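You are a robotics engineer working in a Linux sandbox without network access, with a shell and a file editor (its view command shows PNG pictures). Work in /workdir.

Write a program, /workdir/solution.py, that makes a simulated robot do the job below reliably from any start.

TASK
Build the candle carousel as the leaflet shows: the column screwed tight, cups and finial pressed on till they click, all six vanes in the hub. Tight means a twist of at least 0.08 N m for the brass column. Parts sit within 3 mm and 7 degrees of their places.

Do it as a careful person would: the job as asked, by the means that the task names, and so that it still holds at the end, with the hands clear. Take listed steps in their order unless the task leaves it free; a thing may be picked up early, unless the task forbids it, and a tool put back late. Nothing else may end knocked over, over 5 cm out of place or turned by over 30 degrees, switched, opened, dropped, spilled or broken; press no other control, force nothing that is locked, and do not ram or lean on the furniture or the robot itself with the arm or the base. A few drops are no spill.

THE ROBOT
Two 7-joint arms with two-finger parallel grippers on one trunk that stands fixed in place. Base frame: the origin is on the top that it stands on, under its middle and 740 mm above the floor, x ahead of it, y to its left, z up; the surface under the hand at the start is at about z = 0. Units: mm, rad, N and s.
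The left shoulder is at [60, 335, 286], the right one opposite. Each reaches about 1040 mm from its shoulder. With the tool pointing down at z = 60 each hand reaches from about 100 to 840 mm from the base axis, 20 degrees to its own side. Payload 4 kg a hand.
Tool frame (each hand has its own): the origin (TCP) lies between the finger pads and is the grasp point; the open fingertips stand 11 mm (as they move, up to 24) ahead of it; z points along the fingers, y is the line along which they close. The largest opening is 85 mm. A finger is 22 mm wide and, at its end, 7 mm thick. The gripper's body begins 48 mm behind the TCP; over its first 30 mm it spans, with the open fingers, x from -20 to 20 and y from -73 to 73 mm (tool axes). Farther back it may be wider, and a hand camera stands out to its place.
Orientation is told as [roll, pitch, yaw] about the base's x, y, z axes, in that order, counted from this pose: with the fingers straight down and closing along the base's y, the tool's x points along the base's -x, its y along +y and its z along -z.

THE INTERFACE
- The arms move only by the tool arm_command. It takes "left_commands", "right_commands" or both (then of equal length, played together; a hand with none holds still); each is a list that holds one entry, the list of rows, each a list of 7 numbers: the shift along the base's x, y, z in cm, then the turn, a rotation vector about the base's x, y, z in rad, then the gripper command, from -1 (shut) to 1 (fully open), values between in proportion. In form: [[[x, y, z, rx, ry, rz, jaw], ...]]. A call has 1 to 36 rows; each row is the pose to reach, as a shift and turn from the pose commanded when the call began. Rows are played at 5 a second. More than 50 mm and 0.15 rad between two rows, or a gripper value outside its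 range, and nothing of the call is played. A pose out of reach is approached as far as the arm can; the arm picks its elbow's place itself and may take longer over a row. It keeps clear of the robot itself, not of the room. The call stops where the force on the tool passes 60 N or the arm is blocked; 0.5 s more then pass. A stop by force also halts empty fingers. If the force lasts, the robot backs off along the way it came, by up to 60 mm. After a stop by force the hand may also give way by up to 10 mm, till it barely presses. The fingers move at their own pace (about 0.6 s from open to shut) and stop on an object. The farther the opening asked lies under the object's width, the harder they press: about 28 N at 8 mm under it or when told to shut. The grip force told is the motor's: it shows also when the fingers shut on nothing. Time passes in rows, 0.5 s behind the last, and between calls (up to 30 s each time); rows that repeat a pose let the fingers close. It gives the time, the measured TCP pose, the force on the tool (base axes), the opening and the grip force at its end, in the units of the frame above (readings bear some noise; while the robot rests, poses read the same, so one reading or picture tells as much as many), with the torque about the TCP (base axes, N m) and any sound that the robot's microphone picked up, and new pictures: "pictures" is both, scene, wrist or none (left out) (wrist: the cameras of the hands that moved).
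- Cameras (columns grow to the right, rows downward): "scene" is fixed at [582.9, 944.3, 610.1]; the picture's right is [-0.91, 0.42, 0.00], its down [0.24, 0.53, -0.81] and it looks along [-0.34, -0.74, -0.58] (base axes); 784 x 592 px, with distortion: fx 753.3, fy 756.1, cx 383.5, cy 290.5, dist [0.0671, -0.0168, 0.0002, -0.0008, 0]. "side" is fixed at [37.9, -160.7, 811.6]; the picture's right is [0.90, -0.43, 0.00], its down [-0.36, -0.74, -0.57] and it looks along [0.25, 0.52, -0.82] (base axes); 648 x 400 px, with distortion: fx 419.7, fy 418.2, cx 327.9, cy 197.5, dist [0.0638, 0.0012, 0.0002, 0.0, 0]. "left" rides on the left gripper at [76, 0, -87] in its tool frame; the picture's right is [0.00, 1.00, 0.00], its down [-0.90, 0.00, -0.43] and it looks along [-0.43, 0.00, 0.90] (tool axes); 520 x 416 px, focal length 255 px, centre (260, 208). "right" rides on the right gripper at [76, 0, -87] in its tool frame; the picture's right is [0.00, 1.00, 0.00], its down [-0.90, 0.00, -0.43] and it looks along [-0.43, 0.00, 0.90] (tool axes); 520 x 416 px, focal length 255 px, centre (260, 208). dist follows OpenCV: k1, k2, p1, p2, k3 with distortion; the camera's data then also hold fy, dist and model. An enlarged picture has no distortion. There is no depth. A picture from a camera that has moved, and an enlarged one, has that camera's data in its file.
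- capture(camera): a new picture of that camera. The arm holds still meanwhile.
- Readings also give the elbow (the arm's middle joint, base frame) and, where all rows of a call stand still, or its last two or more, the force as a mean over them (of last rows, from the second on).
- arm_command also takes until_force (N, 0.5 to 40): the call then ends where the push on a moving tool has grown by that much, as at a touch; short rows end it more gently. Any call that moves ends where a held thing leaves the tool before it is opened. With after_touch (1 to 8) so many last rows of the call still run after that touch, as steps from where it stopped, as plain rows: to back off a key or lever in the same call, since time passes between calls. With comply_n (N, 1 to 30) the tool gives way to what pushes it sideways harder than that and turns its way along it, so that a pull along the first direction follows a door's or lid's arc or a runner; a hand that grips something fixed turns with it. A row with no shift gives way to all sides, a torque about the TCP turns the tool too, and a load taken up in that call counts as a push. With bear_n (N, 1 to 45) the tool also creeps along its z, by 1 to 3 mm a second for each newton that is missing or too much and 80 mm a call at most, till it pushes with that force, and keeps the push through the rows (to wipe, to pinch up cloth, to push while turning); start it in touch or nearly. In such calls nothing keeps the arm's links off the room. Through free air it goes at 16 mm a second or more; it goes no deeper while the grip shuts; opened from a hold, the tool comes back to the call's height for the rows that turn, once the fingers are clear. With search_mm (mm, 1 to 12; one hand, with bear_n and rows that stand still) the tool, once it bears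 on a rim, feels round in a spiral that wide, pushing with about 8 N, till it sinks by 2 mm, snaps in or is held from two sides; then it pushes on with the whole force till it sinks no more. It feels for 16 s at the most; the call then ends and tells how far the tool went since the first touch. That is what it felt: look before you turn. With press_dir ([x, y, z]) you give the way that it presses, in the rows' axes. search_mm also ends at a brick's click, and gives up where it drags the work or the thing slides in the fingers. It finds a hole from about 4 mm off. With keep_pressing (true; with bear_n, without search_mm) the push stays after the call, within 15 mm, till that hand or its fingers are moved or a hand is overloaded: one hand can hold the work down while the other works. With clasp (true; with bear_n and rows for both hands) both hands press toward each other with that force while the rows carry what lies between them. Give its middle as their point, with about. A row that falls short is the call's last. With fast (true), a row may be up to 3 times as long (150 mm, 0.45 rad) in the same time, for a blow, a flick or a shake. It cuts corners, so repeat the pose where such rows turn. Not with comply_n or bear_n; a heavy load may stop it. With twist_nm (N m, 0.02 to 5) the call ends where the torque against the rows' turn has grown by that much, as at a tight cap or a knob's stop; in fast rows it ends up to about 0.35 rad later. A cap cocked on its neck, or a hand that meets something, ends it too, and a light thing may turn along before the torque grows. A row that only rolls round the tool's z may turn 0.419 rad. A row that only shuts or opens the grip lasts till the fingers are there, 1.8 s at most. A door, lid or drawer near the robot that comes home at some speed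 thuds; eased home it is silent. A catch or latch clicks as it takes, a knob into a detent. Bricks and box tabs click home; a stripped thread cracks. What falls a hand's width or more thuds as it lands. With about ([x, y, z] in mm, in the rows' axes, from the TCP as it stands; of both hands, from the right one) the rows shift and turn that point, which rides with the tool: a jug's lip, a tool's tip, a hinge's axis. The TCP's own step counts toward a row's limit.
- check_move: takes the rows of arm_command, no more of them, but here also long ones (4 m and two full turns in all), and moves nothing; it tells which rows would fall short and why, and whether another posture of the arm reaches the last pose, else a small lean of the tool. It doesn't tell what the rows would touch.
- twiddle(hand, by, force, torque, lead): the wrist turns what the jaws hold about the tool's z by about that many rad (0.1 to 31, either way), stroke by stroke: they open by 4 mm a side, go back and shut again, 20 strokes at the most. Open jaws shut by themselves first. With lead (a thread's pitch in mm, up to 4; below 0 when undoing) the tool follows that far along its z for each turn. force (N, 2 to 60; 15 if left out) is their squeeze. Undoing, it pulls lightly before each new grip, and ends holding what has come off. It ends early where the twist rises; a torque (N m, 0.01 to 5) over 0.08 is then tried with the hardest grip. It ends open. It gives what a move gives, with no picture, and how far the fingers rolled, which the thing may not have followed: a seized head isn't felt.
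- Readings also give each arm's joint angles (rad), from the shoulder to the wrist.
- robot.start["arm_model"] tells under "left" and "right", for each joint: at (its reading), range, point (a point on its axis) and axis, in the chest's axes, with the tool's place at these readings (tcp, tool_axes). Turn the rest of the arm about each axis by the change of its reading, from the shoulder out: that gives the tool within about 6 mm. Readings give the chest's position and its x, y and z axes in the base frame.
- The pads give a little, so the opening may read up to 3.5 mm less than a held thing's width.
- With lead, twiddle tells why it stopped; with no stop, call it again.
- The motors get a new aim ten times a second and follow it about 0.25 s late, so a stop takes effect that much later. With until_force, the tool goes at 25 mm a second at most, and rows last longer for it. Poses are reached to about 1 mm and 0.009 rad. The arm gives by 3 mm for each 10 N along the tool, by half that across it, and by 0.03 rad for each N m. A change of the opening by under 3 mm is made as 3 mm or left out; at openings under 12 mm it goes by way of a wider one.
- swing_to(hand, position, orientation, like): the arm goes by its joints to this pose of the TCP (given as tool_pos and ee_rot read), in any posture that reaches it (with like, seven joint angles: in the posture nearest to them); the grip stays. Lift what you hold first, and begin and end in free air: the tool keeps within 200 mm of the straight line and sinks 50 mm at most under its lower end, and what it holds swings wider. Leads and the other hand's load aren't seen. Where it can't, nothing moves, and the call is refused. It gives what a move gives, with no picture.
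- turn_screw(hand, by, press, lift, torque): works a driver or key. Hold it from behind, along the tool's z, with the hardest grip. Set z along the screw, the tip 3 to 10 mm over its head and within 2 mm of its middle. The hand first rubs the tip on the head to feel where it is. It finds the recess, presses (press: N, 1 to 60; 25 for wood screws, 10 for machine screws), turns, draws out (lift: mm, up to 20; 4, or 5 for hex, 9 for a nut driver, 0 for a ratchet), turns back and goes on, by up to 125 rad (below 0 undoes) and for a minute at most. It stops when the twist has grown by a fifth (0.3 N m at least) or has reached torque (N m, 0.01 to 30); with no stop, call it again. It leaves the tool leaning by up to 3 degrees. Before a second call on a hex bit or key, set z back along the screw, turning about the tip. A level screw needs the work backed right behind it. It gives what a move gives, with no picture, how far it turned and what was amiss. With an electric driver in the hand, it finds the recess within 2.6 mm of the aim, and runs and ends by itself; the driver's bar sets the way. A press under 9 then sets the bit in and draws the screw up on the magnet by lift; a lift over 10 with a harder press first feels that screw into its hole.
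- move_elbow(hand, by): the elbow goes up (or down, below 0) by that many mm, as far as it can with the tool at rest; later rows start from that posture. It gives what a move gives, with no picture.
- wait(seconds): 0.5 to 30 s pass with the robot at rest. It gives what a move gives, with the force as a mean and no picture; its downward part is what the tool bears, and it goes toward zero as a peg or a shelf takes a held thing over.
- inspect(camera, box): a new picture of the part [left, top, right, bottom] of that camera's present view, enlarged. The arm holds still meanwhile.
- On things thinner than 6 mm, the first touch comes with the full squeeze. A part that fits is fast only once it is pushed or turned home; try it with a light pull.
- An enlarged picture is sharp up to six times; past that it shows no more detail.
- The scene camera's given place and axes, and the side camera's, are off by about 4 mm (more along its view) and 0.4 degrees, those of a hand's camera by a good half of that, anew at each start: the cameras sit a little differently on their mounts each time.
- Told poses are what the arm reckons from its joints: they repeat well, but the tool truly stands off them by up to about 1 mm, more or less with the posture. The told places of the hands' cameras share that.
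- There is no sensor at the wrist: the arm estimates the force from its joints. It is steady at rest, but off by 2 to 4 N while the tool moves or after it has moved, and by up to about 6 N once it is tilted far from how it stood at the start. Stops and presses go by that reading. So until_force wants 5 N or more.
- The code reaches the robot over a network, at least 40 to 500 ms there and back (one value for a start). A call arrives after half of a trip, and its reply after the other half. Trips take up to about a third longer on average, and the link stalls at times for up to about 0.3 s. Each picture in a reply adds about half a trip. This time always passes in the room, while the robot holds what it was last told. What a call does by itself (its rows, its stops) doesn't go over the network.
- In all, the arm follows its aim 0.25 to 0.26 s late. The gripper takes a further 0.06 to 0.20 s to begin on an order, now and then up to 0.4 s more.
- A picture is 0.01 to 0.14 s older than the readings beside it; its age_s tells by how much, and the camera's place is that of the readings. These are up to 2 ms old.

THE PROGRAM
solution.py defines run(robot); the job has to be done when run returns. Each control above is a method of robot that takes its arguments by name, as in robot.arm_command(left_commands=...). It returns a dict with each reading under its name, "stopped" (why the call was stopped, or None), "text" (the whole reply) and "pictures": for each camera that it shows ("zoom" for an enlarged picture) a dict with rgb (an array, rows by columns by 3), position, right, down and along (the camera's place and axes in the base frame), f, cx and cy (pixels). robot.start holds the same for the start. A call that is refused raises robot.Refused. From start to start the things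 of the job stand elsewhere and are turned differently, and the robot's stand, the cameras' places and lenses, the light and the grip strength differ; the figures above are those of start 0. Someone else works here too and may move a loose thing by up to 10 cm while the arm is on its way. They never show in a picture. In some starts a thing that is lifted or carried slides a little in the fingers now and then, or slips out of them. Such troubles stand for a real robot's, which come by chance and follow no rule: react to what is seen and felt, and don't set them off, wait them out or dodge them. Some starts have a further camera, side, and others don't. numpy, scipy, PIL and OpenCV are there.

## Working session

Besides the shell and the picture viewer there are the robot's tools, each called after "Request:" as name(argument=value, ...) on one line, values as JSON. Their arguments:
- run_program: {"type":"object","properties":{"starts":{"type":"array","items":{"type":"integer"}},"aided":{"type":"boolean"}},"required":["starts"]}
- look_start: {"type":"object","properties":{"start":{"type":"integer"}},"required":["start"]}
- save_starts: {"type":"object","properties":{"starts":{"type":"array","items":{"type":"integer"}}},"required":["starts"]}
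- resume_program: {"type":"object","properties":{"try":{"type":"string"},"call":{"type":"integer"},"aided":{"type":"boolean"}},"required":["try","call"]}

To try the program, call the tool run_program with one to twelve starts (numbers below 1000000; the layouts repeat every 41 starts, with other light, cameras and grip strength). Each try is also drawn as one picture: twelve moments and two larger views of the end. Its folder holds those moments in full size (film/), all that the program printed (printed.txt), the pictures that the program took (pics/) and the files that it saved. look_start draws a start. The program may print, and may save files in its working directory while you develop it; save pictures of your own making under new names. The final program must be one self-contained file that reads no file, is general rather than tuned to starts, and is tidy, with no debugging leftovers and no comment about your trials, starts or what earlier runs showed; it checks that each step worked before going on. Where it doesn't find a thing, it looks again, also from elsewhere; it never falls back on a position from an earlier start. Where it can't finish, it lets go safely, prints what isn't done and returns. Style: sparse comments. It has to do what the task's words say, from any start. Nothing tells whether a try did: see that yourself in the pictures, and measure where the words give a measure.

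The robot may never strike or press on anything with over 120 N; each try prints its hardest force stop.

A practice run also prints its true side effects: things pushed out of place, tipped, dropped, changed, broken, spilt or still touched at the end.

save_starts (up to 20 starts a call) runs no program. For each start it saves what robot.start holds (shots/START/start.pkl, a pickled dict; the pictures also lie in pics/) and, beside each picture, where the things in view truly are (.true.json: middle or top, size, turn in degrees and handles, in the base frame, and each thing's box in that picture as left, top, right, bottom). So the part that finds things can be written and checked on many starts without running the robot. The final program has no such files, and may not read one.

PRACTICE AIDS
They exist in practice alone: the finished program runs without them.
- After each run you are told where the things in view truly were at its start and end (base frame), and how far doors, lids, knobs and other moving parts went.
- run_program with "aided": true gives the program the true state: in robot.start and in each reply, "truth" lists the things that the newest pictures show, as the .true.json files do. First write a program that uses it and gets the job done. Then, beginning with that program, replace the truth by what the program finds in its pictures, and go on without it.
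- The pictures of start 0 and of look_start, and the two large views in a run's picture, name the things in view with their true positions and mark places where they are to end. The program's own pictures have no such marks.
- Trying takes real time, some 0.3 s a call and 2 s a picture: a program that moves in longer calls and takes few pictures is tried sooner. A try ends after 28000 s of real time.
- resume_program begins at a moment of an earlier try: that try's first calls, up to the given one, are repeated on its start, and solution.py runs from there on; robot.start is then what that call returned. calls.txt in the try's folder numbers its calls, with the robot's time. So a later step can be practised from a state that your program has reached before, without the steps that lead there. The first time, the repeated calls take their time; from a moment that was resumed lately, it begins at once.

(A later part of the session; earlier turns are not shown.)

Request:
run_program(starts=[218,216,228,213,300,301,302,305,306,307,308,310], aided=true)

```text
start 218: the program ran to its end; ended at 1196 s after 738 calls; force stops 0; side effects: none; picture: runs/026_start218/film.png
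truly, at the start (base frame, mm): carousel base middle [258.0, 245.0, 15.0], turned -109.0 degrees; chime candle middle [587.0, 453.0, 36.0], turned -135.0 degrees; chime candle middle [555.0, 421.0, 36.0], turned -135.0 degrees; chime candle middle [523.0, 389.0, 36.0], turned -135.0 degrees; fan hub middle [294.0, 477.0, 18.0], turned -127.0 degrees; fan vane middle [90.0, 215.0, 24.0], turned -45.0 degrees; fan vane middle [51.0, 176.0, 24.0], turned -45.0 degrees; fan vane middle [12.0, 137.0, 24.0], turned -45.0 degrees; fan vane middle [206.0, 98.0, 24.0], turned -45.0 degrees; fan vane middle [167.0, 59.0, 24.0], turned -45.0 degrees; fan vane middle [128.0, 20.0, 24.0], turned -45.0 degrees; brass column middle [392.0, 337.0, 71.0], turned -150.0 degrees; brass cup middle [470.0, 299.0, 12.0], turned -117.0 degrees; brass cup middle [465.0, 417.0, 12.0], turned -164.0 degrees; brass cup middle [491.0, 539.0, 12.0], turned -173.0 degrees; flame finial middle [327.0, 553.0, 16.0], turned -161.0 degrees
truly, at the end (base frame, mm): carousel base middle [312.0, 224.0, 15.0], turned -112.0 degrees; chime candle middle [268.0, 189.0, 54.0], turned -138.0 degrees; chime candle middle [304.0, 279.0, 54.0], turned 163.0 degrees; chime candle middle [363.0, 203.0, 54.0], turned 42.0 degrees; fan hub middle [312.0, 224.0, 157.0], turned 154.0 degrees; fan vane middle [316.0, 169.0, 162.0], turned -86.0 degrees; fan vane middle [266.0, 193.0, 163.0], turned -146.0 degrees; fan vane middle [309.0, 280.0, 160.0], turned 94.0 degrees; fan vane middle [362.0, 200.0, 161.0], turned -26.0 degrees; fan vane middle [262.0, 249.0, 162.0], turned 154.0 degrees; fan vane middle [358.0, 255.0, 160.0], turned 34.0 degrees; brass column middle [312.0, 224.0, 91.0], turned -169.0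 degrees; brass cup middle [364.0, 203.0, 27.0], turned -139.0 degrees; brass cup middle [304.0, 279.0, 27.0], turned -86.0 degrees; brass cup middle [267.0, 189.0, 27.0], turned 16.0 degrees; flame finial middle [312.0, 225.0, 182.0], turned 134.0 degrees
the vane slipped out of the fingers
the right hand fell short
the carousel is built

start 216: the program ran to its end; ended at 923 s after 583 calls; force stops 0; side effects: none; picture: runs/026_start216/film.png
truly, at the start (base frame, mm): carousel base middle [290.0, 231.0, 15.0], turned -117.0 degrees; chime candle middle [587.0, 453.0, 36.0], turned -135.0 degrees; chime candle middle [555.0, 421.0, 36.0], turned -135.0 degrees; chime candle middle [523.0, 389.0, 36.0], turned -135.0 degrees; fan hub middle [213.0, 410.0, 18.0], turned -151.0 degrees; fan vane middle [89.0, 215.0, 24.0], turned -45.0 degrees; fan vane middle [51.0, 176.0, 24.0], turned -45.0 degrees; fan vane middle [12.0, 137.0, 24.0], turned -45.0 degrees; fan vane middle [206.0, 98.0, 24.0], turned -45.0 degrees; fan vane middle [167.0, 59.0, 24.0], turned -45.0 degrees; fan vane middle [128.0, 20.0, 24.0], turned -45.0 degrees; brass column middle [505.0, 322.0, 71.0], turned -174.0 degrees; brass cup middle [388.0, 376.0, 12.0], turned -153.0 degrees; brass cup middle [438.0, 490.0, 12.0], turned -134.0 degrees; brass cup middle [463.0, 559.0, 12.0], turned -142.0 degrees; flame finial middle [346.0, 512.0, 16.0], turned -164.0 degrees
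truly, at the end (base frame, mm): carousel base middle [313.0, 216.0, 15.0], turned -117.0 degrees; chime candle middle [267.0, 185.0, 54.0], turned -82.0 degrees; chime candle middle [310.0, 272.0, 54.0], turned 158.0 degrees; chime candle middle [363.0, 190.0, 54.0], turned 37.0 degrees; fan hub middle [314.0, 216.0, 157.0], turned -150.0 degrees; fan vane middle [362.0, 188.0, 161.0], turned -30.0 degrees; fan vane middle [266.0, 244.0, 161.0], turned 150.0 degrees; fan vane middle [362.0, 243.0, 160.0], turned 30.0 degrees; fan vane middle [265.0, 188.0, 163.0], turned -150.0 degrees; fan vane middle [314.0, 272.0, 160.0], turned 90.0 degrees; fan vane middle [313.0, 160.0, 162.0], turned -90.0 degrees; brass column middle [313.0, 216.0, 91.0], turned 166.0 degrees; brass cup middle [363.0, 190.0, 27.0], turned 169.0 degrees; brass cup middle [311.0, 272.0, 27.0], turned -61.0 degrees; brass cup middle [266.0, 185.0, 27.0], turned 50.0 degrees; flame finial middle [314.0, 216.0, 182.0], turned 134.0 degrees
the vane did not go in
the carousel is built

start 228: the program ran to its end; ended at 981 s after 573 calls; force stops 0; side effects: none; picture: runs/026_start228/film.png
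truly, at the start (base frame, mm): carousel base middle [273.0, 294.0, 15.0], turned -127.0 degrees; chime candle middle [587.0, 453.0, 36.0], turned -135.0 degrees; chime candle middle [555.0, 421.0, 36.0], turned -135.0 degrees; chime candle middle [523.0, 389.0, 36.0], turned -135.0 degrees; fan hub middle [320.0, 457.0, 18.0], turned -139.0 degrees; fan vane middle [90.0, 215.0, 24.0], turned -45.0 degrees; fan vane middle [51.0, 176.0, 24.0], turned -45.0 degrees; fan vane middle [12.0, 137.0, 24.0], turned -45.0 degrees; fan vane middle [206.0, 98.0, 24.0], turned -45.0 degrees; fan vane middle [167.0, 59.0, 24.0], turned -45.0 degrees; fan vane middle [128.0, 20.0, 24.0], turned -45.0 degrees; brass column middle [443.0, 378.0, 71.0], turned -104.0 degrees; brass cup middle [431.0, 282.0, 12.0], turned -160.0 degrees; brass cup middle [502.0, 435.0, 12.0], turned -136.0 degrees; brass cup middle [470.0, 556.0, 12.0], turned -166.0 degrees; flame finial middle [287.0, 559.0, 16.0], turned -110.0 degrees
truly, at the end (base frame, mm): carousel base middle [321.0, 248.0, 15.0], turned -106.0 degrees; chime candle middle [281.0, 210.0, 54.0], turned -131.0 degrees; chime candle middle [307.0, 303.0, 54.0], turned 108.0 degrees; chime candle middle [375.0, 233.0, 54.0], turned -12.0 degrees; fan hub middle [321.0, 248.0, 157.0], turned 153.0 degrees; fan vane middle [324.0, 193.0, 162.0], turned -88.0 degrees; fan vane middle [319.0, 304.0, 161.0], turned 92.0 degrees; fan vane middle [371.0, 223.0, 161.0], turned -27.0 degrees; fan vane middle [272.0, 274.0, 162.0], turned 153.0 degrees; fan vane middle [368.0, 278.0, 161.0], turned 33.0 degrees; fan vane middle [275.0, 219.0, 162.0], turned -147.0 degrees; brass column middle [321.0, 248.0, 91.0], turned -95.0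 degrees; brass cup middle [375.0, 233.0, 27.0], turned -166.0 degrees; brass cup middle [308.0, 303.0, 27.0], turned -172.0 degrees; brass cup middle [281.0, 209.0, 27.0], turned 28.0 degrees; flame finial middle [322.0, 249.0, 182.0], turned -178.0 degrees
the vane did not go in
the carousel is built

start 213: the program ran to its end; ended at 1037 s after 580 calls; force stops 0; side effects: none; picture: runs/026_start213/film.png
truly, at the start (base frame, mm): carousel base middle [304.0, 291.0, 15.0], turned -135.0 degrees; chime candle middle [587.0, 453.0, 36.0], turned -135.0 degrees; chime candle middle [555.0, 421.0, 36.0], turned -135.0 degrees; chime candle middle [523.0, 389.0, 36.0], turned -135.0 degrees; fan hub middle [264.0, 441.0, 18.0], turned -160.0 degrees; fan vane middle [89.0, 215.0, 24.0], turned -45.0 degrees; fan vane middle [51.0, 176.0, 24.0], turned -45.0 degrees; fan vane middle [12.0, 137.0, 24.0], turned -45.0 degrees; fan vane middle [206.0, 98.0, 24.0], turned -45.0 degrees; fan vane middle [167.0, 59.0, 24.0], turned -45.0 degrees; fan vane middle [128.0, 20.0, 24.0], turned -45.0 degrees; brass column middle [465.0, 358.0, 71.0], turned -141.0 degrees; brass cup middle [397.0, 361.0, 12.0], turned -171.0 degrees; brass cup middle [364.0, 416.0, 12.0], turned -149.0 degrees; brass cup middle [429.0, 471.0, 12.0], turned -153.0 degrees; flame finial middle [401.0, 568.0, 16.0], turned -116.0 degrees
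truly, at the end (base frame, mm): carousel base middle [321.0, 247.0, 15.0], turned -105.0 degrees; chime candle middle [282.0, 208.0, 54.0], turned -130.0 degrees; chime candle middle [307.0, 301.0, 54.0], turned 170.0 degrees; chime candle middle [375.0, 233.0, 54.0], turned -11.0 degrees; fan hub middle [321.0, 247.0, 157.0], turned 156.0 degrees; fan vane middle [372.0, 225.0, 162.0], turned -24.0 degrees; fan vane middle [270.0, 270.0, 161.0], turned 156.0 degrees; fan vane middle [366.0, 280.0, 161.0], turned 36.0 degrees; fan vane middle [276.0, 215.0, 162.0], turned -144.0 degrees; fan vane middle [315.0, 303.0, 160.0], turned 96.0 degrees; fan vane middle [327.0, 192.0, 162.0], turned -84.0 degrees; brass column middle [321.0, 247.0, 91.0], turned -125.0 degrees; brass cup middle [375.0, 233.0, 27.0], turned 176.0 degrees; brass cup middle [307.0, 301.0, 27.0], turned -74.0 degrees; brass cup middle [281.0, 207.0, 27.0], turned 61.0 degrees; flame finial middle [321.0, 248.0, 182.0], turned -172.0 degrees
the cup is not where it was
the carousel is built

start 300: the program ran to its end; ended at 966 s after 587 calls; force stops 0; side effects: none; picture: runs/026_start300/film.png
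truly, at the start (base frame, mm): carousel base middle [258.0, 245.0, 15.0], turned -109.0 degrees; chime candle middle [587.0, 453.0, 36.0], turned -135.0 degrees; chime candle middle [555.0, 421.0, 36.0], turned -135.0 degrees; chime candle middle [523.0, 389.0, 36.0], turned -135.0 degrees; fan hub middle [294.0, 477.0, 18.0], turned -127.0 degrees; fan vane middle [90.0, 215.0, 24.0], turned -45.0 degrees; fan vane middle [51.0, 176.0, 24.0], turned -45.0 degrees; fan vane middle [12.0, 137.0, 24.0], turned -45.0 degrees; fan vane middle [206.0, 98.0, 24.0], turned -45.0 degrees; fan vane middle [167.0, 59.0, 24.0], turned -45.0 degrees; fan vane middle [128.0, 20.0, 24.0], turned -45.0 degrees; brass column middle [392.0, 337.0, 71.0], turned -150.0 degrees; brass cup middle [470.0, 299.0, 12.0], turned -117.0 degrees; brass cup middle [465.0, 417.0, 12.0], turned -164.0 degrees; brass cup middle [491.0, 539.0, 12.0], turned -173.0 degrees; flame finial middle [327.0, 553.0, 16.0], turned -161.0 degrees
truly, at the end (base frame, mm): carousel base middle [314.0, 225.0, 15.0], turned -109.0 degrees; chime candle middle [271.0, 188.0, 54.0], turned -134.0 degrees; chime candle middle [304.0, 280.0, 54.0], turned 166.0 degrees; chime candle middle [367.0, 206.0, 54.0], turned -14.0 degrees; fan hub middle [314.0, 225.0, 157.0], turned 152.0 degrees; fan vane middle [316.0, 169.0, 162.0], turned -88.0 degrees; fan vane middle [312.0, 281.0, 161.0], turned 92.0 degrees; fan vane middle [363.0, 199.0, 161.0], turned -28.0 degrees; fan vane middle [265.0, 251.0, 162.0], turned 152.0 degrees; fan vane middle [361.0, 255.0, 161.0], turned 32.0 degrees; fan vane middle [267.0, 195.0, 162.0], turned -148.0 degrees; brass column middle [314.0, 225.0, 91.0], turned -168.0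 degrees; brass cup middle [367.0, 206.0, 27.0], turned -136.0 degrees; brass cup middle [304.0, 280.0, 27.0], turned -83.0 degrees; brass cup middle [271.0, 188.0, 27.0], turned 19.0 degrees; flame finial middle [314.0, 225.0, 182.0], turned 132.0 degrees
the candle did not go in
the carousel is built

start 301: the program ran to its end; ended at 824 s after 550 calls; force stops 0; side effects: none; picture: runs/026_start301/film.png
truly, at the start (base frame, mm): carousel base middle [282.0, 258.0, 15.0], turned -105.0 degrees; chime candle middle [587.0, 453.0, 36.0], turned -135.0 degrees; chime candle middle [555.0, 421.0, 36.0], turned -135.0 degrees; chime candle middle [523.0, 389.0, 36.0], turned -135.0 degrees; fan hub middle [214.0, 449.0, 18.0], turned -122.0 degrees; fan vane middle [89.0, 215.0, 24.0], turned -45.0 degrees; fan vane middle [51.0, 176.0, 24.0], turned -45.0 degrees; fan vane middle [12.0, 137.0, 24.0], turned -45.0 degrees; fan vane middle [206.0, 98.0, 24.0], turned -45.0 degrees; fan vane middle [167.0, 59.0, 24.0], turned -45.0 degrees; fan vane middle [128.0, 20.0, 24.0], turned -45.0 degrees; brass column middle [456.0, 300.0, 71.0], turned -132.0 degrees; brass cup middle [442.0, 358.0, 12.0], turned -139.0 degrees; brass cup middle [342.0, 395.0, 12.0], turned -127.0 degrees; brass cup middle [490.0, 517.0, 12.0], turned -132.0 degrees; flame finial middle [395.0, 373.0, 16.0], turned -111.0 degrees
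truly, at the end (base frame, mm): carousel base middle [323.0, 255.0, 15.0], turned -105.0 degrees; chime candle middle [283.0, 216.0, 54.0], turned -131.0 degrees; chime candle middle [309.0, 309.0, 54.0], turned 109.0 degrees; chime candle middle [377.0, 240.0, 54.0], turned -11.0 degrees; fan hub middle [323.0, 255.0, 157.0], turned 151.0 degrees; fan vane middle [325.0, 199.0, 161.0], turned -89.0 degrees; fan vane middle [322.0, 311.0, 161.0], turned 91.0 degrees; fan vane middle [372.0, 228.0, 160.0], turned -29.0 degrees; fan vane middle [274.0, 281.0, 163.0], turned 151.0 degrees; fan vane middle [276.0, 226.0, 163.0], turned -149.0 degrees; fan vane middle [371.0, 284.0, 160.0], turned 31.0 degrees; brass column middle [323.0, 255.0, 91.0], turned -148.0 degrees; brass cup middle [309.0, 309.0, 27.0], turned -43.0 degrees; brass cup middle [377.0, 240.0, 27.0], turned -152.0 degrees; brass cup middle [283.0, 216.0, 27.0], turned 82.0 degrees; flame finial middle [324.0, 255.0, 182.0], turned -140.0 degrees
the carousel is built

start 302: the program ran to its end; ended at 1007 s after 553 calls; force stops 0; side effects: none; picture: runs/026_start302/film.png
truly, at the start (base frame, mm): carousel base middle [300.0, 278.0, 15.0], turned -132.0 degrees; chime candle middle [587.0, 453.0, 36.0], turned -135.0 degrees; chime candle middle [555.0, 421.0, 36.0], turned -135.0 degrees; chime candle middle [523.0, 389.0, 36.0], turned -135.0 degrees; fan hub middle [279.0, 481.0, 18.0], turned -147.0 degrees; fan vane middle [90.0, 215.0, 24.0], turned -45.0 degrees; fan vane middle [51.0, 176.0, 24.0], turned -45.0 degrees; fan vane middle [12.0, 137.0, 24.0], turned -45.0 degrees; fan vane middle [206.0, 98.0, 24.0], turned -45.0 degrees; fan vane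 middle [167.0, 59.0, 24.0], turned -45.0 degrees; fan vane middle [128.0, 20.0, 24.0], turned -45.0 degrees; brass column middle [452.0, 388.0, 71.0], turned -118.0 degrees; brass cup middle [233.0, 391.0, 12.0], turned -154.0 degrees; brass cup middle [430.0, 308.0, 12.0], turned -152.0 degrees; brass cup middle [392.0, 440.0, 12.0], turned -155.0 degrees; flame finial middle [307.0, 542.0, 16.0], turned -158.0 degrees
truly, at the end (base frame, mm): carousel base middle [331.0, 250.0, 15.0], turned -112.0 degrees; chime candle middle [287.0, 216.0, 54.0], turned -77.0 degrees; chime candle middle [324.0, 305.0, 54.0], turned 162.0 degrees; chime candle middle [384.0, 228.0, 54.0], turned -19.0 degrees; fan hub middle [332.0, 250.0, 157.0], turned 156.0 degrees; fan vane middle [338.0, 194.0, 162.0], turned -84.0 degrees; fan vane middle [326.0, 305.0, 161.0], turned 96.0 degrees; fan vane middle [281.0, 272.0, 162.0], turned 156.0 degrees; fan vane middle [383.0, 227.0, 161.0], turned -24.0 degrees; fan vane middle [377.0, 283.0, 160.0], turned 36.0 degrees; fan vane middle [287.0, 217.0, 162.0], turned -144.0 degrees; brass column middle [331.0, 250.0, 91.0], turned -120.0 degrees; brass cup middle [324.0, 305.0, 27.0], turned 87.0 degrees; brass cup middle [383.0, 228.0, 27.0], turned -154.0 degrees; brass cup middle [287.0, 215.0, 27.0], turned 53.0 degrees; flame finial middle [332.0, 250.0, 182.0], turned 146.0 degrees
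the vane did not go in
the carousel is built

start 305: the program ran to its end; ended at 839 s after 566 calls; force stops 0; side effects: none; picture: runs/026_start305/film.png
truly, at the start (base frame, mm): carousel base middle [268.0, 292.0, 15.0], turned -148.0 degrees; chime candle middle [587.0, 453.0, 36.0], turned -135.0 degrees; chime candle middle [555.0, 421.0, 36.0], turned -135.0 degrees; chime candle middle [523.0, 389.0, 36.0], turned -135.0 degrees; fan hub middle [364.0, 462.0, 18.0], turned -146.0 degrees; fan vane middle [89.0, 215.0, 24.0], turned -45.0 degrees; fan vane middle [51.0, 176.0, 24.0], turned -45.0 degrees; fan vane middle [12.0, 137.0, 24.0], turned -45.0 degrees; fan vane middle [206.0, 98.0, 24.0], turned -45.0 degrees; fan vane middle [167.0, 59.0, 24.0], turned -45.0 degrees; fan vane middle [128.0, 20.0, 24.0], turned -45.0 degrees; brass column middle [402.0, 216.0, 71.0], turned -162.0 degrees; brass cup middle [451.0, 350.0, 12.0], turned -99.0 degrees; brass cup middle [439.0, 493.0, 12.0], turned -121.0 degrees; brass cup middle [426.0, 594.0, 12.0], turned -125.0 degrees; flame finial middle [283.0, 552.0, 16.0], turned -102.0 degrees
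truly, at the end (base frame, mm): carousel base middle [321.0, 248.0, 15.0], turned -107.0 degrees; chime candle middle [279.0, 210.0, 54.0], turned -73.0 degrees; chime candle middle [308.0, 302.0, 54.0], turned 167.0 degrees; chime candle middle [374.0, 231.0, 54.0], turned -11.0 degrees; fan hub middle [321.0, 248.0, 157.0], turned 155.0 degrees; fan vane middle [325.0, 193.0, 163.0], turned -85.0 degrees; fan vane middle [317.0, 303.0, 160.0], turned 95.0 degrees; fan vane middle [371.0, 224.0, 161.0], turned -25.0 degrees; fan vane middle [271.0, 272.0, 161.0], turned 155.0 degrees; fan vane middle [367.0, 280.0, 160.0], turned 35.0 degrees; fan vane middle [275.0, 217.0, 163.0], turned -145.0 degrees; brass column middle [321.0, 248.0, 91.0], turned -104.0 degrees; brass cup middle [374.0, 231.0, 27.0], turned -117.0 degrees; brass cup middle [308.0, 302.0, 27.0], turned -47.0 degrees; brass cup middle [279.0, 210.0, 27.0], turned 58.0 degrees; flame finial middle [321.0, 248.0, 182.0], turned -168.0 degrees
the carousel is built

start 306: the program ran to its end; ended at 1086 s after 638 calls; force stops 0; side effects: none; picture: runs/026_start306/film.png
truly, at the start (base frame, mm): carousel base middle [285.0, 266.0, 15.0], turned -129.0 degrees; chime candle middle [587.0, 453.0, 36.0], turned -135.0 degrees; chime candle middle [555.0, 421.0, 36.0], turned -135.0 degrees; chime candle middle [523.0, 389.0, 36.0], turned -135.0 degrees; fan hub middle [219.0, 485.0, 18.0], turned -110.0 degrees; fan vane middle [90.0, 215.0, 24.0], turned -45.0 degrees; fan vane middle [51.0, 176.0, 24.0], turned -45.0 degrees; fan vane middle [12.0, 137.0, 24.0], turned -45.0 degrees; fan vane middle [206.0, 98.0, 24.0], turned -45.0 degrees; fan vane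 middle [167.0, 59.0, 24.0], turned -45.0 degrees; fan vane middle [128.0, 20.0, 24.0], turned -45.0 degrees; brass column middle [487.0, 364.0, 71.0], turned -146.0 degrees; brass cup middle [436.0, 313.0, 12.0], turned -119.0 degrees; brass cup middle [377.0, 437.0, 12.0], turned -115.0 degrees; brass cup middle [450.0, 578.0, 12.0], turned -150.0 degrees; flame finial middle [278.0, 557.0, 16.0], turned -172.0 degrees
truly, at the end (base frame, mm): carousel base middle [323.0, 249.0, 15.0], turned -109.0 degrees; chime candle middle [281.0, 212.0, 54.0], turned -134.0 degrees; chime candle middle [312.0, 304.0, 54.0], turned 107.0 degrees; chime candle middle [375.0, 231.0, 54.0], turned -14.0 degrees; fan hub middle [323.0, 249.0, 157.0], turned -146.0 degrees; fan vane middle [373.0, 225.0, 162.0], turned -26.0 degrees; fan vane middle [273.0, 274.0, 161.0], turned 154.0 degrees; fan vane middle [327.0, 194.0, 163.0], turned -86.0 degrees; fan vane middle [369.0, 280.0, 160.0], turned 34.0 degrees; fan vane middle [277.0, 218.0, 163.0], turned -146.0 degrees; fan vane middle [319.0, 305.0, 160.0], turned 94.0 degrees; brass column middle [323.0, 249.0, 91.0], turned -144.0 degrees; brass cup middle [376.0, 231.0, 27.0], turned -137.0 degrees; brass cup middle [311.0, 304.0, 27.0], turned -43.0 degrees; brass cup middle [281.0, 212.0, 27.0], turned 53.0 degrees; flame finial middle [323.0, 250.0, 182.0], turned 123.0 degrees
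the vane slipped out of the fingers
the carousel is built

start 307: the program ran to its end; ended at 1662 s after 1149 calls; force stops 0; side effects: none; picture: runs/026_start307/film.png
truly, at the start (base frame, mm): carousel base middle [289.0, 302.0, 15.0], turned -142.0 degrees; chime candle middle [587.0, 453.0, 36.0], turned -135.0 degrees; chime candle middle [555.0, 421.0, 36.0], turned -135.0 degrees; chime candle middle [523.0, 389.0, 36.0], turned -135.0 degrees; fan hub middle [253.0, 507.0, 18.0], turned -143.0 degrees; fan vane middle [90.0, 215.0, 24.0], turned -45.0 degrees; fan vane middle [51.0, 176.0, 24.0], turned -45.0 degrees; fan vane middle [12.0, 137.0, 24.0], turned -45.0 degrees; fan vane middle [206.0, 98.0, 24.0], turned -45.0 degrees; fan vane middle [167.0, 59.0, 24.0], turned -45.0 degrees; fan vane middle [128.0, 20.0, 24.0], turned -45.0 degrees; brass column middle [460.0, 344.0, 71.0], turned -165.0 degrees; brass cup middle [437.0, 398.0, 12.0], turned -125.0 degrees; brass cup middle [349.0, 413.0, 12.0], turned -139.0 degrees; brass cup middle [505.0, 460.0, 12.0], turned -161.0 degrees; flame finial middle [416.0, 575.0, 16.0], turned -162.0 degrees
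truly, at the end (base frame, mm): carousel base middle [329.0, 248.0, 15.0], turned -112.0 degrees; chime candle middle [285.0, 214.0, 54.0], turned -136.0 degrees; chime candle middle [321.0, 304.0, 54.0], turned 103.0 degrees; chime candle middle [381.0, 227.0, 54.0], turned -17.0 degrees; fan hub middle [329.0, 248.0, 157.0], turned 158.0 degrees; fan vane middle [337.0, 193.0, 161.0], turned -82.0 degrees; fan vane middle [322.0, 303.0, 161.0], turned 98.0 degrees; fan vane middle [381.0, 227.0, 159.0], turned -22.0 degrees; fan vane middle [278.0, 269.0, 163.0], turned 158.0 degrees; fan vane middle [373.0, 282.0, 159.0], turned 38.0 degrees; fan vane middle [174.0, 55.0, 11.0], turned 18.0 degrees; brass column middle [329.0, 248.0, 91.0], turned -146.0 degrees; brass cup middle [321.0, 304.0, 27.0], turned -34.0 degrees; brass cup middle [381.0, 227.0, 27.0], turned 179.0 degrees; brass cup middle [285.0, 214.0, 27.0], turned 97.0 degrees; flame finial middle [330.0, 248.0, 182.0], turned 155.0 degrees
the cup is not where it was
the hub slipped out of the fingers
the vane slipped out of the fingers
not done: 1 x vane not fitted

start 308: the program ran to its end; ended at 873 s after 560 calls; force stops 0; side effects: none; picture: runs/026_start308/film.png
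truly, at the start (base frame, mm): carousel base middle [299.0, 235.0, 15.0], turned -139.0 degrees; chime candle middle [587.0, 453.0, 36.0], turned -135.0 degrees; chime candle middle [555.0, 421.0, 36.0], turned -135.0 degrees; chime candle middle [523.0, 389.0, 36.0], turned -135.0 degrees; fan hub middle [285.0, 426.0, 18.0], turned -145.0 degrees; fan vane middle [89.0, 215.0, 24.0], turned -45.0 degrees; fan vane middle [51.0, 176.0, 24.0], turned -45.0 degrees; fan vane middle [12.0, 137.0, 24.0], turned -45.0 degrees; fan vane middle [206.0, 98.0, 24.0], turned -45.0 degrees; fan vane middle [167.0, 59.0, 24.0], turned -45.0 degrees; fan vane middle [128.0, 20.0, 24.0], turned -45.0 degrees; brass column middle [406.0, 308.0, 71.0], turned -169.0 degrees; brass cup middle [352.0, 352.0, 12.0], turned -125.0 degrees; brass cup middle [427.0, 502.0, 12.0], turned -154.0 degrees; brass cup middle [525.0, 543.0, 12.0], turned -147.0 degrees; flame finial middle [385.0, 525.0, 16.0], turned -133.0 degrees
truly, at the end (base frame, mm): carousel base middle [313.0, 225.0, 15.0], turned -109.0 degrees; chime candle middle [271.0, 189.0, 54.0], turned -73.0 degrees; chime candle middle [302.0, 281.0, 54.0], turned 166.0 degrees; chime candle middle [366.0, 208.0, 54.0], turned 46.0 degrees; fan hub middle [313.0, 226.0, 157.0], turned 149.0 degrees; fan vane middle [313.0, 170.0, 163.0], turned -91.0 degrees; fan vane middle [314.0, 281.0, 160.0], turned 89.0 degrees; fan vane middle [361.0, 197.0, 161.0], turned -31.0 degrees; fan vane middle [266.0, 254.0, 162.0], turned 149.0 degrees; fan vane middle [362.0, 253.0, 160.0], turned 29.0 degrees; fan vane middle [265.0, 199.0, 163.0], turned -151.0 degrees; brass column middle [313.0, 225.0, 91.0], turned -155.0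 degrees; brass cup middle [366.0, 208.0, 27.0], turned -134.0 degrees; brass cup middle [302.0, 280.0, 27.0], turned -73.0 degrees; brass cup middle [271.0, 188.0, 27.0], turned 55.0 degrees; flame finial middle [314.0, 226.0, 182.0], turned 168.0 degrees
the carousel is built

start 310: the program ran to its end; ended at 1128 s after 736 calls; force stops 0; side effects: none; picture: runs/026_start310/film.png
truly, at the start (base frame, mm): carousel base middle [273.0, 294.0, 15.0], turned -126.0 degrees; chime candle middle [587.0, 453.0, 36.0], turned -135.0 degrees; chime candle middle [555.0, 421.0, 36.0], turned -135.0 degrees; chime candle middle [523.0, 389.0, 36.0], turned -135.0 degrees; fan hub middle [319.0, 458.0, 18.0], turned -139.0 degrees; fan vane middle [89.0, 215.0, 24.0], turned -45.0 degrees; fan vane middle [51.0, 176.0, 24.0], turned -45.0 degrees; fan vane middle [12.0, 137.0, 24.0], turned -45.0 degrees; fan vane middle [206.0, 98.0, 24.0], turned -45.0 degrees; fan vane middle [167.0, 59.0, 24.0], turned -45.0 degrees; fan vane middle [128.0, 20.0, 24.0], turned -45.0 degrees; brass column middle [443.0, 378.0, 71.0], turned -104.0 degrees; brass cup middle [431.0, 282.0, 12.0], turned -160.0 degrees; brass cup middle [502.0, 435.0, 12.0], turned -136.0 degrees; brass cup middle [469.0, 557.0, 12.0], turned -166.0 degrees; flame finial middle [287.0, 559.0, 16.0], turned -110.0 degrees
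truly, at the end (base frame, mm): carousel base middle [333.0, 246.0, 15.0], turned 15.0 degrees; chime candle middle [319.0, 300.0, 54.0], turned 169.0 degrees; chime candle middle [387.0, 232.0, 54.0], turned -11.0 degrees; chime candle middle [294.0, 207.0, 54.0], turned -130.0 degrees; fan hub middle [334.0, 247.0, 157.0], turned 151.0 degrees; fan vane middle [334.0, 191.0, 162.0], turned -89.0 degrees; fan vane middle [333.0, 302.0, 161.0], turned 91.0 degrees; fan vane middle [382.0, 220.0, 161.0], turned -29.0 degrees; fan vane middle [285.0, 274.0, 162.0], turned 151.0 degrees; fan vane middle [381.0, 275.0, 160.0], turned 31.0 degrees; fan vane middle [286.0, 218.0, 162.0], turned -149.0 degrees; brass column middle [333.0, 246.0, 91.0], turned 124.0 degrees; brass cup middle [293.0, 207.0, 27.0], turned 64.0 degrees; brass cup middle [387.0, 232.0, 27.0], turned -170.0 degrees; brass cup middle [319.0, 300.0, 27.0], turned -101.0 degrees; flame finial middle [334.0, 247.0, 182.0], turned -179.0 degrees
the base is not where it was
the column did not go in
the base is not where it was
the cup is not where it was
the vane did not go in
the vane is not in its seat
the right hand fell short
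the vane slipped out of the fingers
the carousel is built
```

```bash
cd /workdir; grep -v "check_move\|heard\|move_elbow\|feel off\|confirm base" runs/026_start307/log.txt | awk '/vane slipped/{f=1} f' | cut -c1-190 | head -70
```

```text
[587 863s] MISHAP the vane slipped out of the fingers
[587 863s] -- advance cpu 34
[587 863s] LOOK_OVER
[594 868s]   view right [144.   88.2 255. ]
[598 871s]   reject vane 0.24 at [151.4  53.2  24.1] err [-22.6  -1.8  13.1] tilt 2.0/133 yaw 10/18.0
[601 871s]   view right [194.    1.5 254.5]
[608 875s]   STRAY vane 0.66 bottom 0.9 up [-0.   0.7 -0.7] at [175.   54.   12.6] err [ 1.  -1.   1.6] tilt 132.7/133 yaw 18/18.0
[608 875s] RESCUE vane
[608 875s] SHOVE vane
[616 899s] stopped arm_command stopped in row 17 (left hand): the force on the tool changed by as much as was asked; the 
[617 900s] -- advance cpu 43
[617 900s] LOOK_OVER
[627 915s]   view right [203.2  85.6 255. ]
[633 917s]   view right [152.7   0.1 254.9]
[640 921s]   STRAY vane 0.49 bottom 1.6 up [-0.   0.7 -0.7] at [174.6  54.4  13.8] err [ 0.6 -0.6  2.8] tilt 133.0/133 yaw 18/18.0
[640 921s] RESCUE vane
[640 921s] SHOVE vane
[650 946s] stopped arm_command stopped in row 17 (left hand): the force on the tool changed by as much as was asked; the 
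[651 948s] -- advance cpu 51
[651 948s] LOOK_OVER
[661 962s]   view right [203.3  85.7 255. ]
[667 964s]   view right [153.    0.2 254.8]
[674 969s]   STRAY vane 0.59 bottom 0.0 up [-0.   0.7 -0.7] at [174.9  53.9  11.8] err [ 0.9 -1.1  0.8] tilt 132.7/133 yaw 18/18.0
[674 969s] RESCUE vane
[674 969s] SHOVE vane
[683 994s] stopped arm_command stopped in row 16 (left hand): the force on the tool changed by as much as was asked; the 
[684 995s] -- advance cpu 59
[684 995s] LOOK_OVER
[693 1010s]   view right [198.5  62.6 255. ]
[699 1013s]   view right [112.4  13.5 255.8]
[706 1017s]   STRAY vane 0.50 bottom -0.9 up [ 0.   0.7 -0.7] at [175.   54.2  10.5] err [ 1.  -0.8 -0.5] tilt 133.3/133 yaw 18/18.0
[706 1017s] RESCUE vane
[706 1017s] SHOVE vane
[713 1040s] stopped arm_command stopped in row 17 (left hand): the force on the tool changed by as much as was asked; the 
[714 1042s] -- advance cpu 67
[714 1042s] LOOK_OVER
[722 1055s]   view right [198.4  63.  255. ]
[729 1059s]   view right [111.9  13.6 254.7]
[736 1063s]   STRAY vane 0.66 bottom -0.1 up [-0.   0.7 -0.7] at [174.7  54.1  11.5] err [ 0.7 -0.9  0.5] tilt 132.5/133 yaw 18/18.0
[736 1063s] RESCUE vane
[736 1063s] SHOVE vane
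[744 1086s] stopped arm_command stopped in row 16 (left hand): the force on the tool changed by as much as was asked; the 
[745 1087s] -- advance cpu 75
[745 1087s] LOOK_OVER
[754 1100s]   view right [202.8  85.9 255. ]
[760 1102s]   view right [153.1  -0.1 255.5]
[767 1106s]   STRAY vane 0.60 bottom -0.4 up [-0.   0.7 -0.7] at [175.   54.1  11.4] err [ 1.  -0.9  0.4] tilt 132.3/133 yaw 18/18.0
[767 1106s] RESCUE vane
[767 1106s] SHOVE vane
[777 1131s] stopped arm_command stopped in row 3 (left hand): the force on the tool changed by as much as was asked; the c
[778 1133s] -- advance cpu 83
[778 1133s] LOOK_OVER
[788 1146s]   view right [203.1  85.8 255. ]
[794 1149s]   view right [152.7  -1.4 253.9]
[801 1153s]   STRAY vane 0.58 bottom 1.1 up [-0.   0.7 -0.7] at [175.   54.   12.7] err [ 1.  -1.   1.7] tilt 133.2/133 yaw 18/18.0
[801 1153s] RESCUE vane
[801 1153s] SHOVE vane
[810 1177s] stopped arm_command stopped in row 17 (left hand): the force on the tool changed by as much as was asked; the 
[811 1179s] -- advance cpu 90
[811 1179s] LOOK_OVER
[821 1192s]   view right [203.4  85.6 255. ]
[827 1195s]   view right [153.2   0.2 254.7]
[834 1199s]   STRAY vane 0.55 bottom 0.5 up [-0.   0.7 -0.7] at [174.9  53.9  12.5] err [ 0.9 -1.1  1.5] tilt 132.4/133 yaw 18/18.0
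[834 1199s] RESCUE vane
[834 1199s] SHOVE vane
[843 1223s] stopped arm_command stopped in row 17 (left hand): the force on the tool changed by as much as was asked; the 
[844 1225s] -- advance cpu 98
[844 1225s] LOOK_OVER
[854 1239s]   view right [203.2  85.5 255. ]
[860 1241s]   view right [153.1  -0.7 254.8]
```

```bash
cd /workdir; for s in 216 228 302 310 300; do echo == $s; grep -v "check_move\|move_elbow\|advance" runs/026_start$s/log.txt | grep -B9 -A10 "MISHAP the \(vane\|candle\) did not go" | cut -c1-190; done
```

```text
== 216
[479 786s]   feel off [ 0.4 -0.1  0. ]
[482 789s]   confirm vane 0.79 at [362.6 243.2 160. ] err [ 0.6 -0.8  2. ] tilt 2.3/5 yaw 30/30.0
[484 789s] PICK right vane [180.4 123.3   8. ] tilt 2 lean 2 yaw -45
[490 798s]   confirm vane 0.79 at [206.9  97.3  24.1] err [ 0.9 -0.7  0.1] tilt 2.0/2 yaw -45/-45.0
[501 813s]   confirm base 0.72 at [313.8 214.9  15. ] err [ 0.8 -1.1  0. ] tilt 0.0/0 yaw -27/-117.0
[502 813s]   load vane 0.60 moved [-0.   0.1 -0. ] at [281.8 159.7 204. ] err [-1.2 -0.3 -0. ] tilt 1.8/2 yaw -149/-149.0 op 4.1
[502 813s]   confirm hub 0.68 at [314.2 215.4 157. ] err [ 0.2 -0.6  0. ] tilt 1.3/3 yaw -31/-150.0
[506 821s] stopped arm_command stopped in row 8 (right hand): the force on the tool changed by as much as was asked; the 
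[506 821s]   feel off [-0.5  0.4 14.9]
[508 823s] MISHAP the vane did not go in
[511 825s]   confirm base 0.72 at [313.5 214.5  15. ] err [ 0.5 -1.5  0. ] tilt 0.0/0 yaw -27/-117.0
[512 825s]   load vane 0.58 moved [0. 0. 0.] at [281.1 160.3 205. ] err [-0.9 -0.7 -0. ] tilt 1.3/1 yaw -151/-151.0 op 4.1
[512 825s]   confirm hub 0.67 at [313.8 215.1 157. ] err [-0.2 -0.9  0. ] tilt 2.1/3 yaw -32/-150.0
[516 835s]   feel off [ 0.1 -0.1  0.3]
[519 838s]   confirm vane 0.68 at [265.5 187.8 163.8] err [-0.5 -0.2  1.8] tilt 2.8/1 yaw -151/-150.0
[521 838s] PICK right vane [141.3  84.4   8. ] tilt 2 lean 2 yaw 135
[526 845s]   confirm vane 0.81 at [167.   58.9  24.1] err [ 0.  -0.1  0.1] tilt 2.0/2 yaw -45/-45.0
[538 864s]   confirm base 0.68 at [314.3 215.1  15. ] err [ 1.3 -0.9  0. ] tilt 0.0/0 yaw -27/-117.0
[539 864s]   load vane 0.61 moved [-0.3  0.3 -0.1] at [347.8 269.  202.2] err [ 0.8 -0.  -0.8] tilt 1.8/2 yaw 88/88.0 op 4.1
[539 864s]   confirm hub 0.51 at [314.3 215.9 157. ] err [ 0.3 -0.1  0. ] tilt 0.6/1 yaw -31/-150.0
== 228
[366 666s] PRESS finial
[371 672s] heard snap
[376 679s] PICK right vane [ 63.  240.6   8. ] tilt 2 lean 22 yaw -45
[381 686s]   confirm vane 0.81 at [ 90.3 214.3  24.1] err [ 0.3 -0.7  0.1] tilt 2.0/2 yaw -45/-45.0
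[392 705s]   confirm base 0.87 at [320.8 247.5  15. ] err [-0.2 -0.5  0. ] tilt 0.0/0 yaw -16/-106.0
[393 705s]   load vane 0.42 moved [-0.1 -0.3  0. ] at [358.5 195.7 204.1] err [ 0.5 -0.3  0.1] tilt 0.4/0 yaw -83/-84.0 op 4.0
[393 705s]   confirm hub 0.57 at [321.1 247.3 157. ] err [ 0.1 -0.7  0. ] tilt 2.6/1 yaw -87/157.0
[397 714s] stopped arm_command stopped in row 10 (right hand): the force on the tool changed by as much as was asked; the
[397 714s]   feel off [ 0.7 -0.3 14.1]
[399 717s] MISHAP the vane did not go in
[402 720s]   confirm base 0.87 at [321.2 247.3  15. ] err [ 0.2 -0.7  0. ] tilt 0.0/0 yaw -16/-106.0
[403 720s]   load vane 0.50 moved [-0.  -0.1 -0. ] at [356.3 193.6 204.2] err [ 0.3 -0.4 -0.8] tilt 2.7/3 yaw -86/-87.0 op 4.0
[403 720s]   confirm hub 0.54 at [321.6 247.2 157. ] err [ 0.6 -0.8  0. ] tilt 1.1/3 yaw -87/156.0
[407 730s]   feel off [0.5 0.2 2.2]
[411 739s]   confirm vane 0.73 at [325.  193.4 160.7] err [-0.   1.4  1.7] tilt 1.4/5 yaw -86/-86.0
[413 739s] PICK right vane [ 23.9 201.8   8. ] tilt 2 lean 2 yaw 135
[418 749s]   confirm vane 0.79 at [ 50.6 176.   24.1] err [-0.4 -0.   0.1] tilt 2.0/2 yaw -45/-45.0
[427 764s]   confirm base 0.74 at [321.  247.5  15. ] err [ 0.  -0.5  0. ] tilt 0.0/0 yaw -16/-106.0
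[428 764s]   load vane 0.64 moved [-0.3  0.2 -0.1] at [287.3 300.4 204.1] err [ 0.3 -0.6  0.1] tilt 1.2/1 yaw 93/93.0 op 4.0
[428 764s]   confirm hub 0.70 at [321.5 247.5 157. ] err [ 0.5 -0.5  0. ] tilt 2.6/3 yaw -86/154.0
== 302
[401 756s]   confirm vane 0.67 at [337.7 193.7 162.9] err [-0.3  0.7  3.9] tilt 1.4/5 yaw -82/-82.0
[403 756s] PICK right vane [ 24.  202.9   8. ] tilt 2 lean 2 yaw 135
[407 765s]   confirm vane 0.80 at [ 51.  175.3  24.1] err [-0.  -0.7  0.1] tilt 2.0/2 yaw -45/-45.0
[420 786s]   confirm base 0.70 at [329.6 248.8  15. ] err [-0.4  0.8 -0. ] tilt 0.0/0 yaw -22/-112.0
[421 786s]   load vane 0.73 moved [-0.5 -0.7 -0.2] at [291.4 297.7 202.7] err [ 0.4 -0.3 -1.3] tilt 1.1/1 yaw 97/98.0 op 4.1
[421 786s]   confirm hub 0.71 at [330.2 248.3 157. ] err [ 0.2  0.3 -0. ] tilt 3.0/3 yaw -82/158.0
[426 798s] stopped arm_command stopped in row 14 (right hand): the force on the tool changed by as much as was asked; the
[426 798s]   feel off [ 0.  -0.4  7.3]
[427 803s] stopped arm_command stopped in row 20 (right hand): the force on the tool changed by as much as was asked; the
[429 806s] MISHAP the vane did not go in
[432 809s]   confirm base 0.69 at [330.1 249.4  15. ] err [-0.9  0.4 -0. ] tilt 0.0/0 yaw -22/-112.0
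[433 809s]   load vane 0.71 moved [ 0.1  0.1 -0.2] at [290.5 298.3 207.5] err [-0.5 -0.7  0.5] tilt 3.2/4 yaw 98/98.0 op 4.1
[433 809s]   confirm hub 0.68 at [330.7 248.9 157. ] err [-0.3 -0.1 -0. ] tilt 2.0/2 yaw -82/158.0
[437 819s]   feel off [0.3 0.1 0.5]
[440 822s]   confirm vane 0.66 at [323.9 305.2 163.9] err [-0.1  0.2  3.9] tilt 2.0/3 yaw 97/97.0
[442 822s] PICK right vane [-15.  163.9   8. ] tilt 2 lean 2 yaw -45
[447 831s]   confirm vane 0.80 at [ 11.7 136.3  24.1] err [-0.3 -0.7  0.1] tilt 2.0/2 yaw -45/-45.0
[458 850s]   confirm base 0.80 at [330.9 249.7  15. ] err [-0.1  0.7 -0. ] tilt 0.0/0 yaw -22/-112.0
[459 850s]   load vane 0.52 moved [-0.4  0.1 -0.1] at [267.6 239.6 204.7] err [-0.4  0.6 -0.3] tilt 1.7/2 yaw 158/159.0 op 4.1
[459 850s]   confirm hub 0.67 at [331.2 249.6 157. ] err [ 0.2 -0.4 -0. ] tilt 1.3/1 yaw -85/157.0
== 310
[465 758s] PRESS finial
[470 764s] heard snap
[475 771s] PICK right vane [ 62.7 241.4   8. ] tilt 2 lean 22 yaw -45
[480 778s]   confirm vane 0.78 at [ 90.1 214.2  24.1] err [ 1.1 -0.8  0.1] tilt 2.0/2 yaw -45/-45.0
[491 796s]   confirm base 0.84 at [333.1 245.7  15. ] err [ 0.1 -0.3  0. ] tilt 0.0/0 yaw -135/15.0
[492 796s]   load vane 0.45 moved [-1.  -0.2  0. ] at [369.4 192.6 204. ] err [ 0.4 -2.4  3. ] tilt 0.4/4 yaw -85/-85.0 op 3.9
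[492 796s]   confirm hub 0.55 at [333.1 245.1 157. ] err [ 0.1 -0.9  0. ] tilt 0.4/1 yaw -88/155.0
[499 808s] stopped arm_command stopped in row 9 (right hand): the force on the tool changed by as much as was asked; the 
[499 808s]   feel off [ 1.1 -0.1 16.2]
[501 811s] MISHAP the vane did not go in
[504 813s]   confirm base 0.84 at [333.3 246.   15. ] err [ 0.3 -0.   0. ] tilt 0.0/0 yaw -135/15.0
[505 813s]   load vane 0.41 moved [-0.  -0.1  0. ] at [303.  188.4 203.9] err [ 0.  -2.6  2.9] tilt 0.6/4 yaw -88/-89.0 op 3.9
[505 813s]   confirm hub 0.57 at [333.  245.4 157. ] err [-0.  -0.6  0. ] tilt 2.7/3 yaw -87/155.0
[511 824s] stopped arm_command stopped in row 8 (right hand): the force on the tool changed by as much as was asked; the 
[511 824s]   feel off [-1.  -0.2 16.3]
[515 831s]   feel off [-0.2 -0.1  0.3]
[518 834s]   confirm vane 0.66 at [335.9 186.2 161.4] err [-0.1 -3.8  3.4] tilt 2.9/6 yaw -87/-87.0
[518 834s] MISHAP the vane is not in its seat
[519 834s]   view right [304.1 218.1 255. ]
[526 840s]   view right [391.  168.4 254.9]
== 300
[295 546s]   feel off [-0.2 -0.1  1.2]
[298 549s]   confirm candle 0.84 at [302.8 278.8  54.9] err [-0.2 -0.2  0.9] tilt 0.0/0 yaw -59/166.0
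[300 549s] PICK left candle [584.8 454.3   5. ] tilt 0 lean 0 yaw -170
[304 554s]   confirm candle 0.83 at [587.3 453.6  36. ] err [ 0.3  0.6 -0. ] tilt 0.0/0 yaw 0/-135.0
[314 573s]   confirm base 0.82 at [312.9 224.5  15. ] err [-0.1  0.5  0. ] tilt 0.0/0 yaw -19/-109.0
[315 573s]   load candle 0.70 moved [-3.   0.2  2.7] at [270.1 184.6 102.8] err [-0.9 -1.4 -3.2] tilt 0.2/0 yaw 62/-73.0 op 12.9
[315 573s]   confirm cup 0.85 at [270.2 187.9  27. ] err [ 0.2  0.9 -0. ] tilt 0.0/0 yaw -169/19.0
[322 584s] stopped arm_command stopped in row 8 (left hand): the force on the tool changed by as much as was asked; the c
[322 584s]   feel off [-0.2 -0.6 12. ]
[324 587s] MISHAP the candle did not go in
[327 590s]   confirm base 0.84 at [312.9 224.8  15. ] err [-0.1  0.8  0. ] tilt 0.0/0 yaw -19/-110.0
[328 590s]   load candle 0.74 moved [ 0.  0. -0.] at [270.  187.7 105.1] err [-2.  -0.3 -2.9] tilt 0.2/0 yaw 1/-134.0 op 12.9
[328 590s]   confirm cup 0.85 at [270.1 188.3  27. ] err [ 0.1  0.3 -0. ] tilt 0.0/0 yaw -169/19.0
[332 598s] stopped arm_command stopped in row 8 (left hand): the force on the tool changed by as much as was asked; the c
[332 598s]   feel off [-0.4  0.2 12. ]
[335 604s]   feel off [ 0.5 -0.2  0.1]
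[338 607s]   confirm candle 0.84 at [271.  188.4  53.8] err [-0.   0.4 -0.2] tilt 0.2/0 yaw 1/-134.0
[340 607s] PICK left hub [292.9 477.8   0. ] tilt 0 lean 0 yaw -137
[345 615s]   confirm hub 0.83 at [293.4 476.7  17.5] err [-0.6 -0.3 -0.5] tilt 0.0/0 yaw -7/-127.0
[359 635s]   confirm base 0.83 at [313.4 224.5  15. ] err [ 0.4 -0.5  0. ] tilt 0.0/0 yaw -19/-109.0
```

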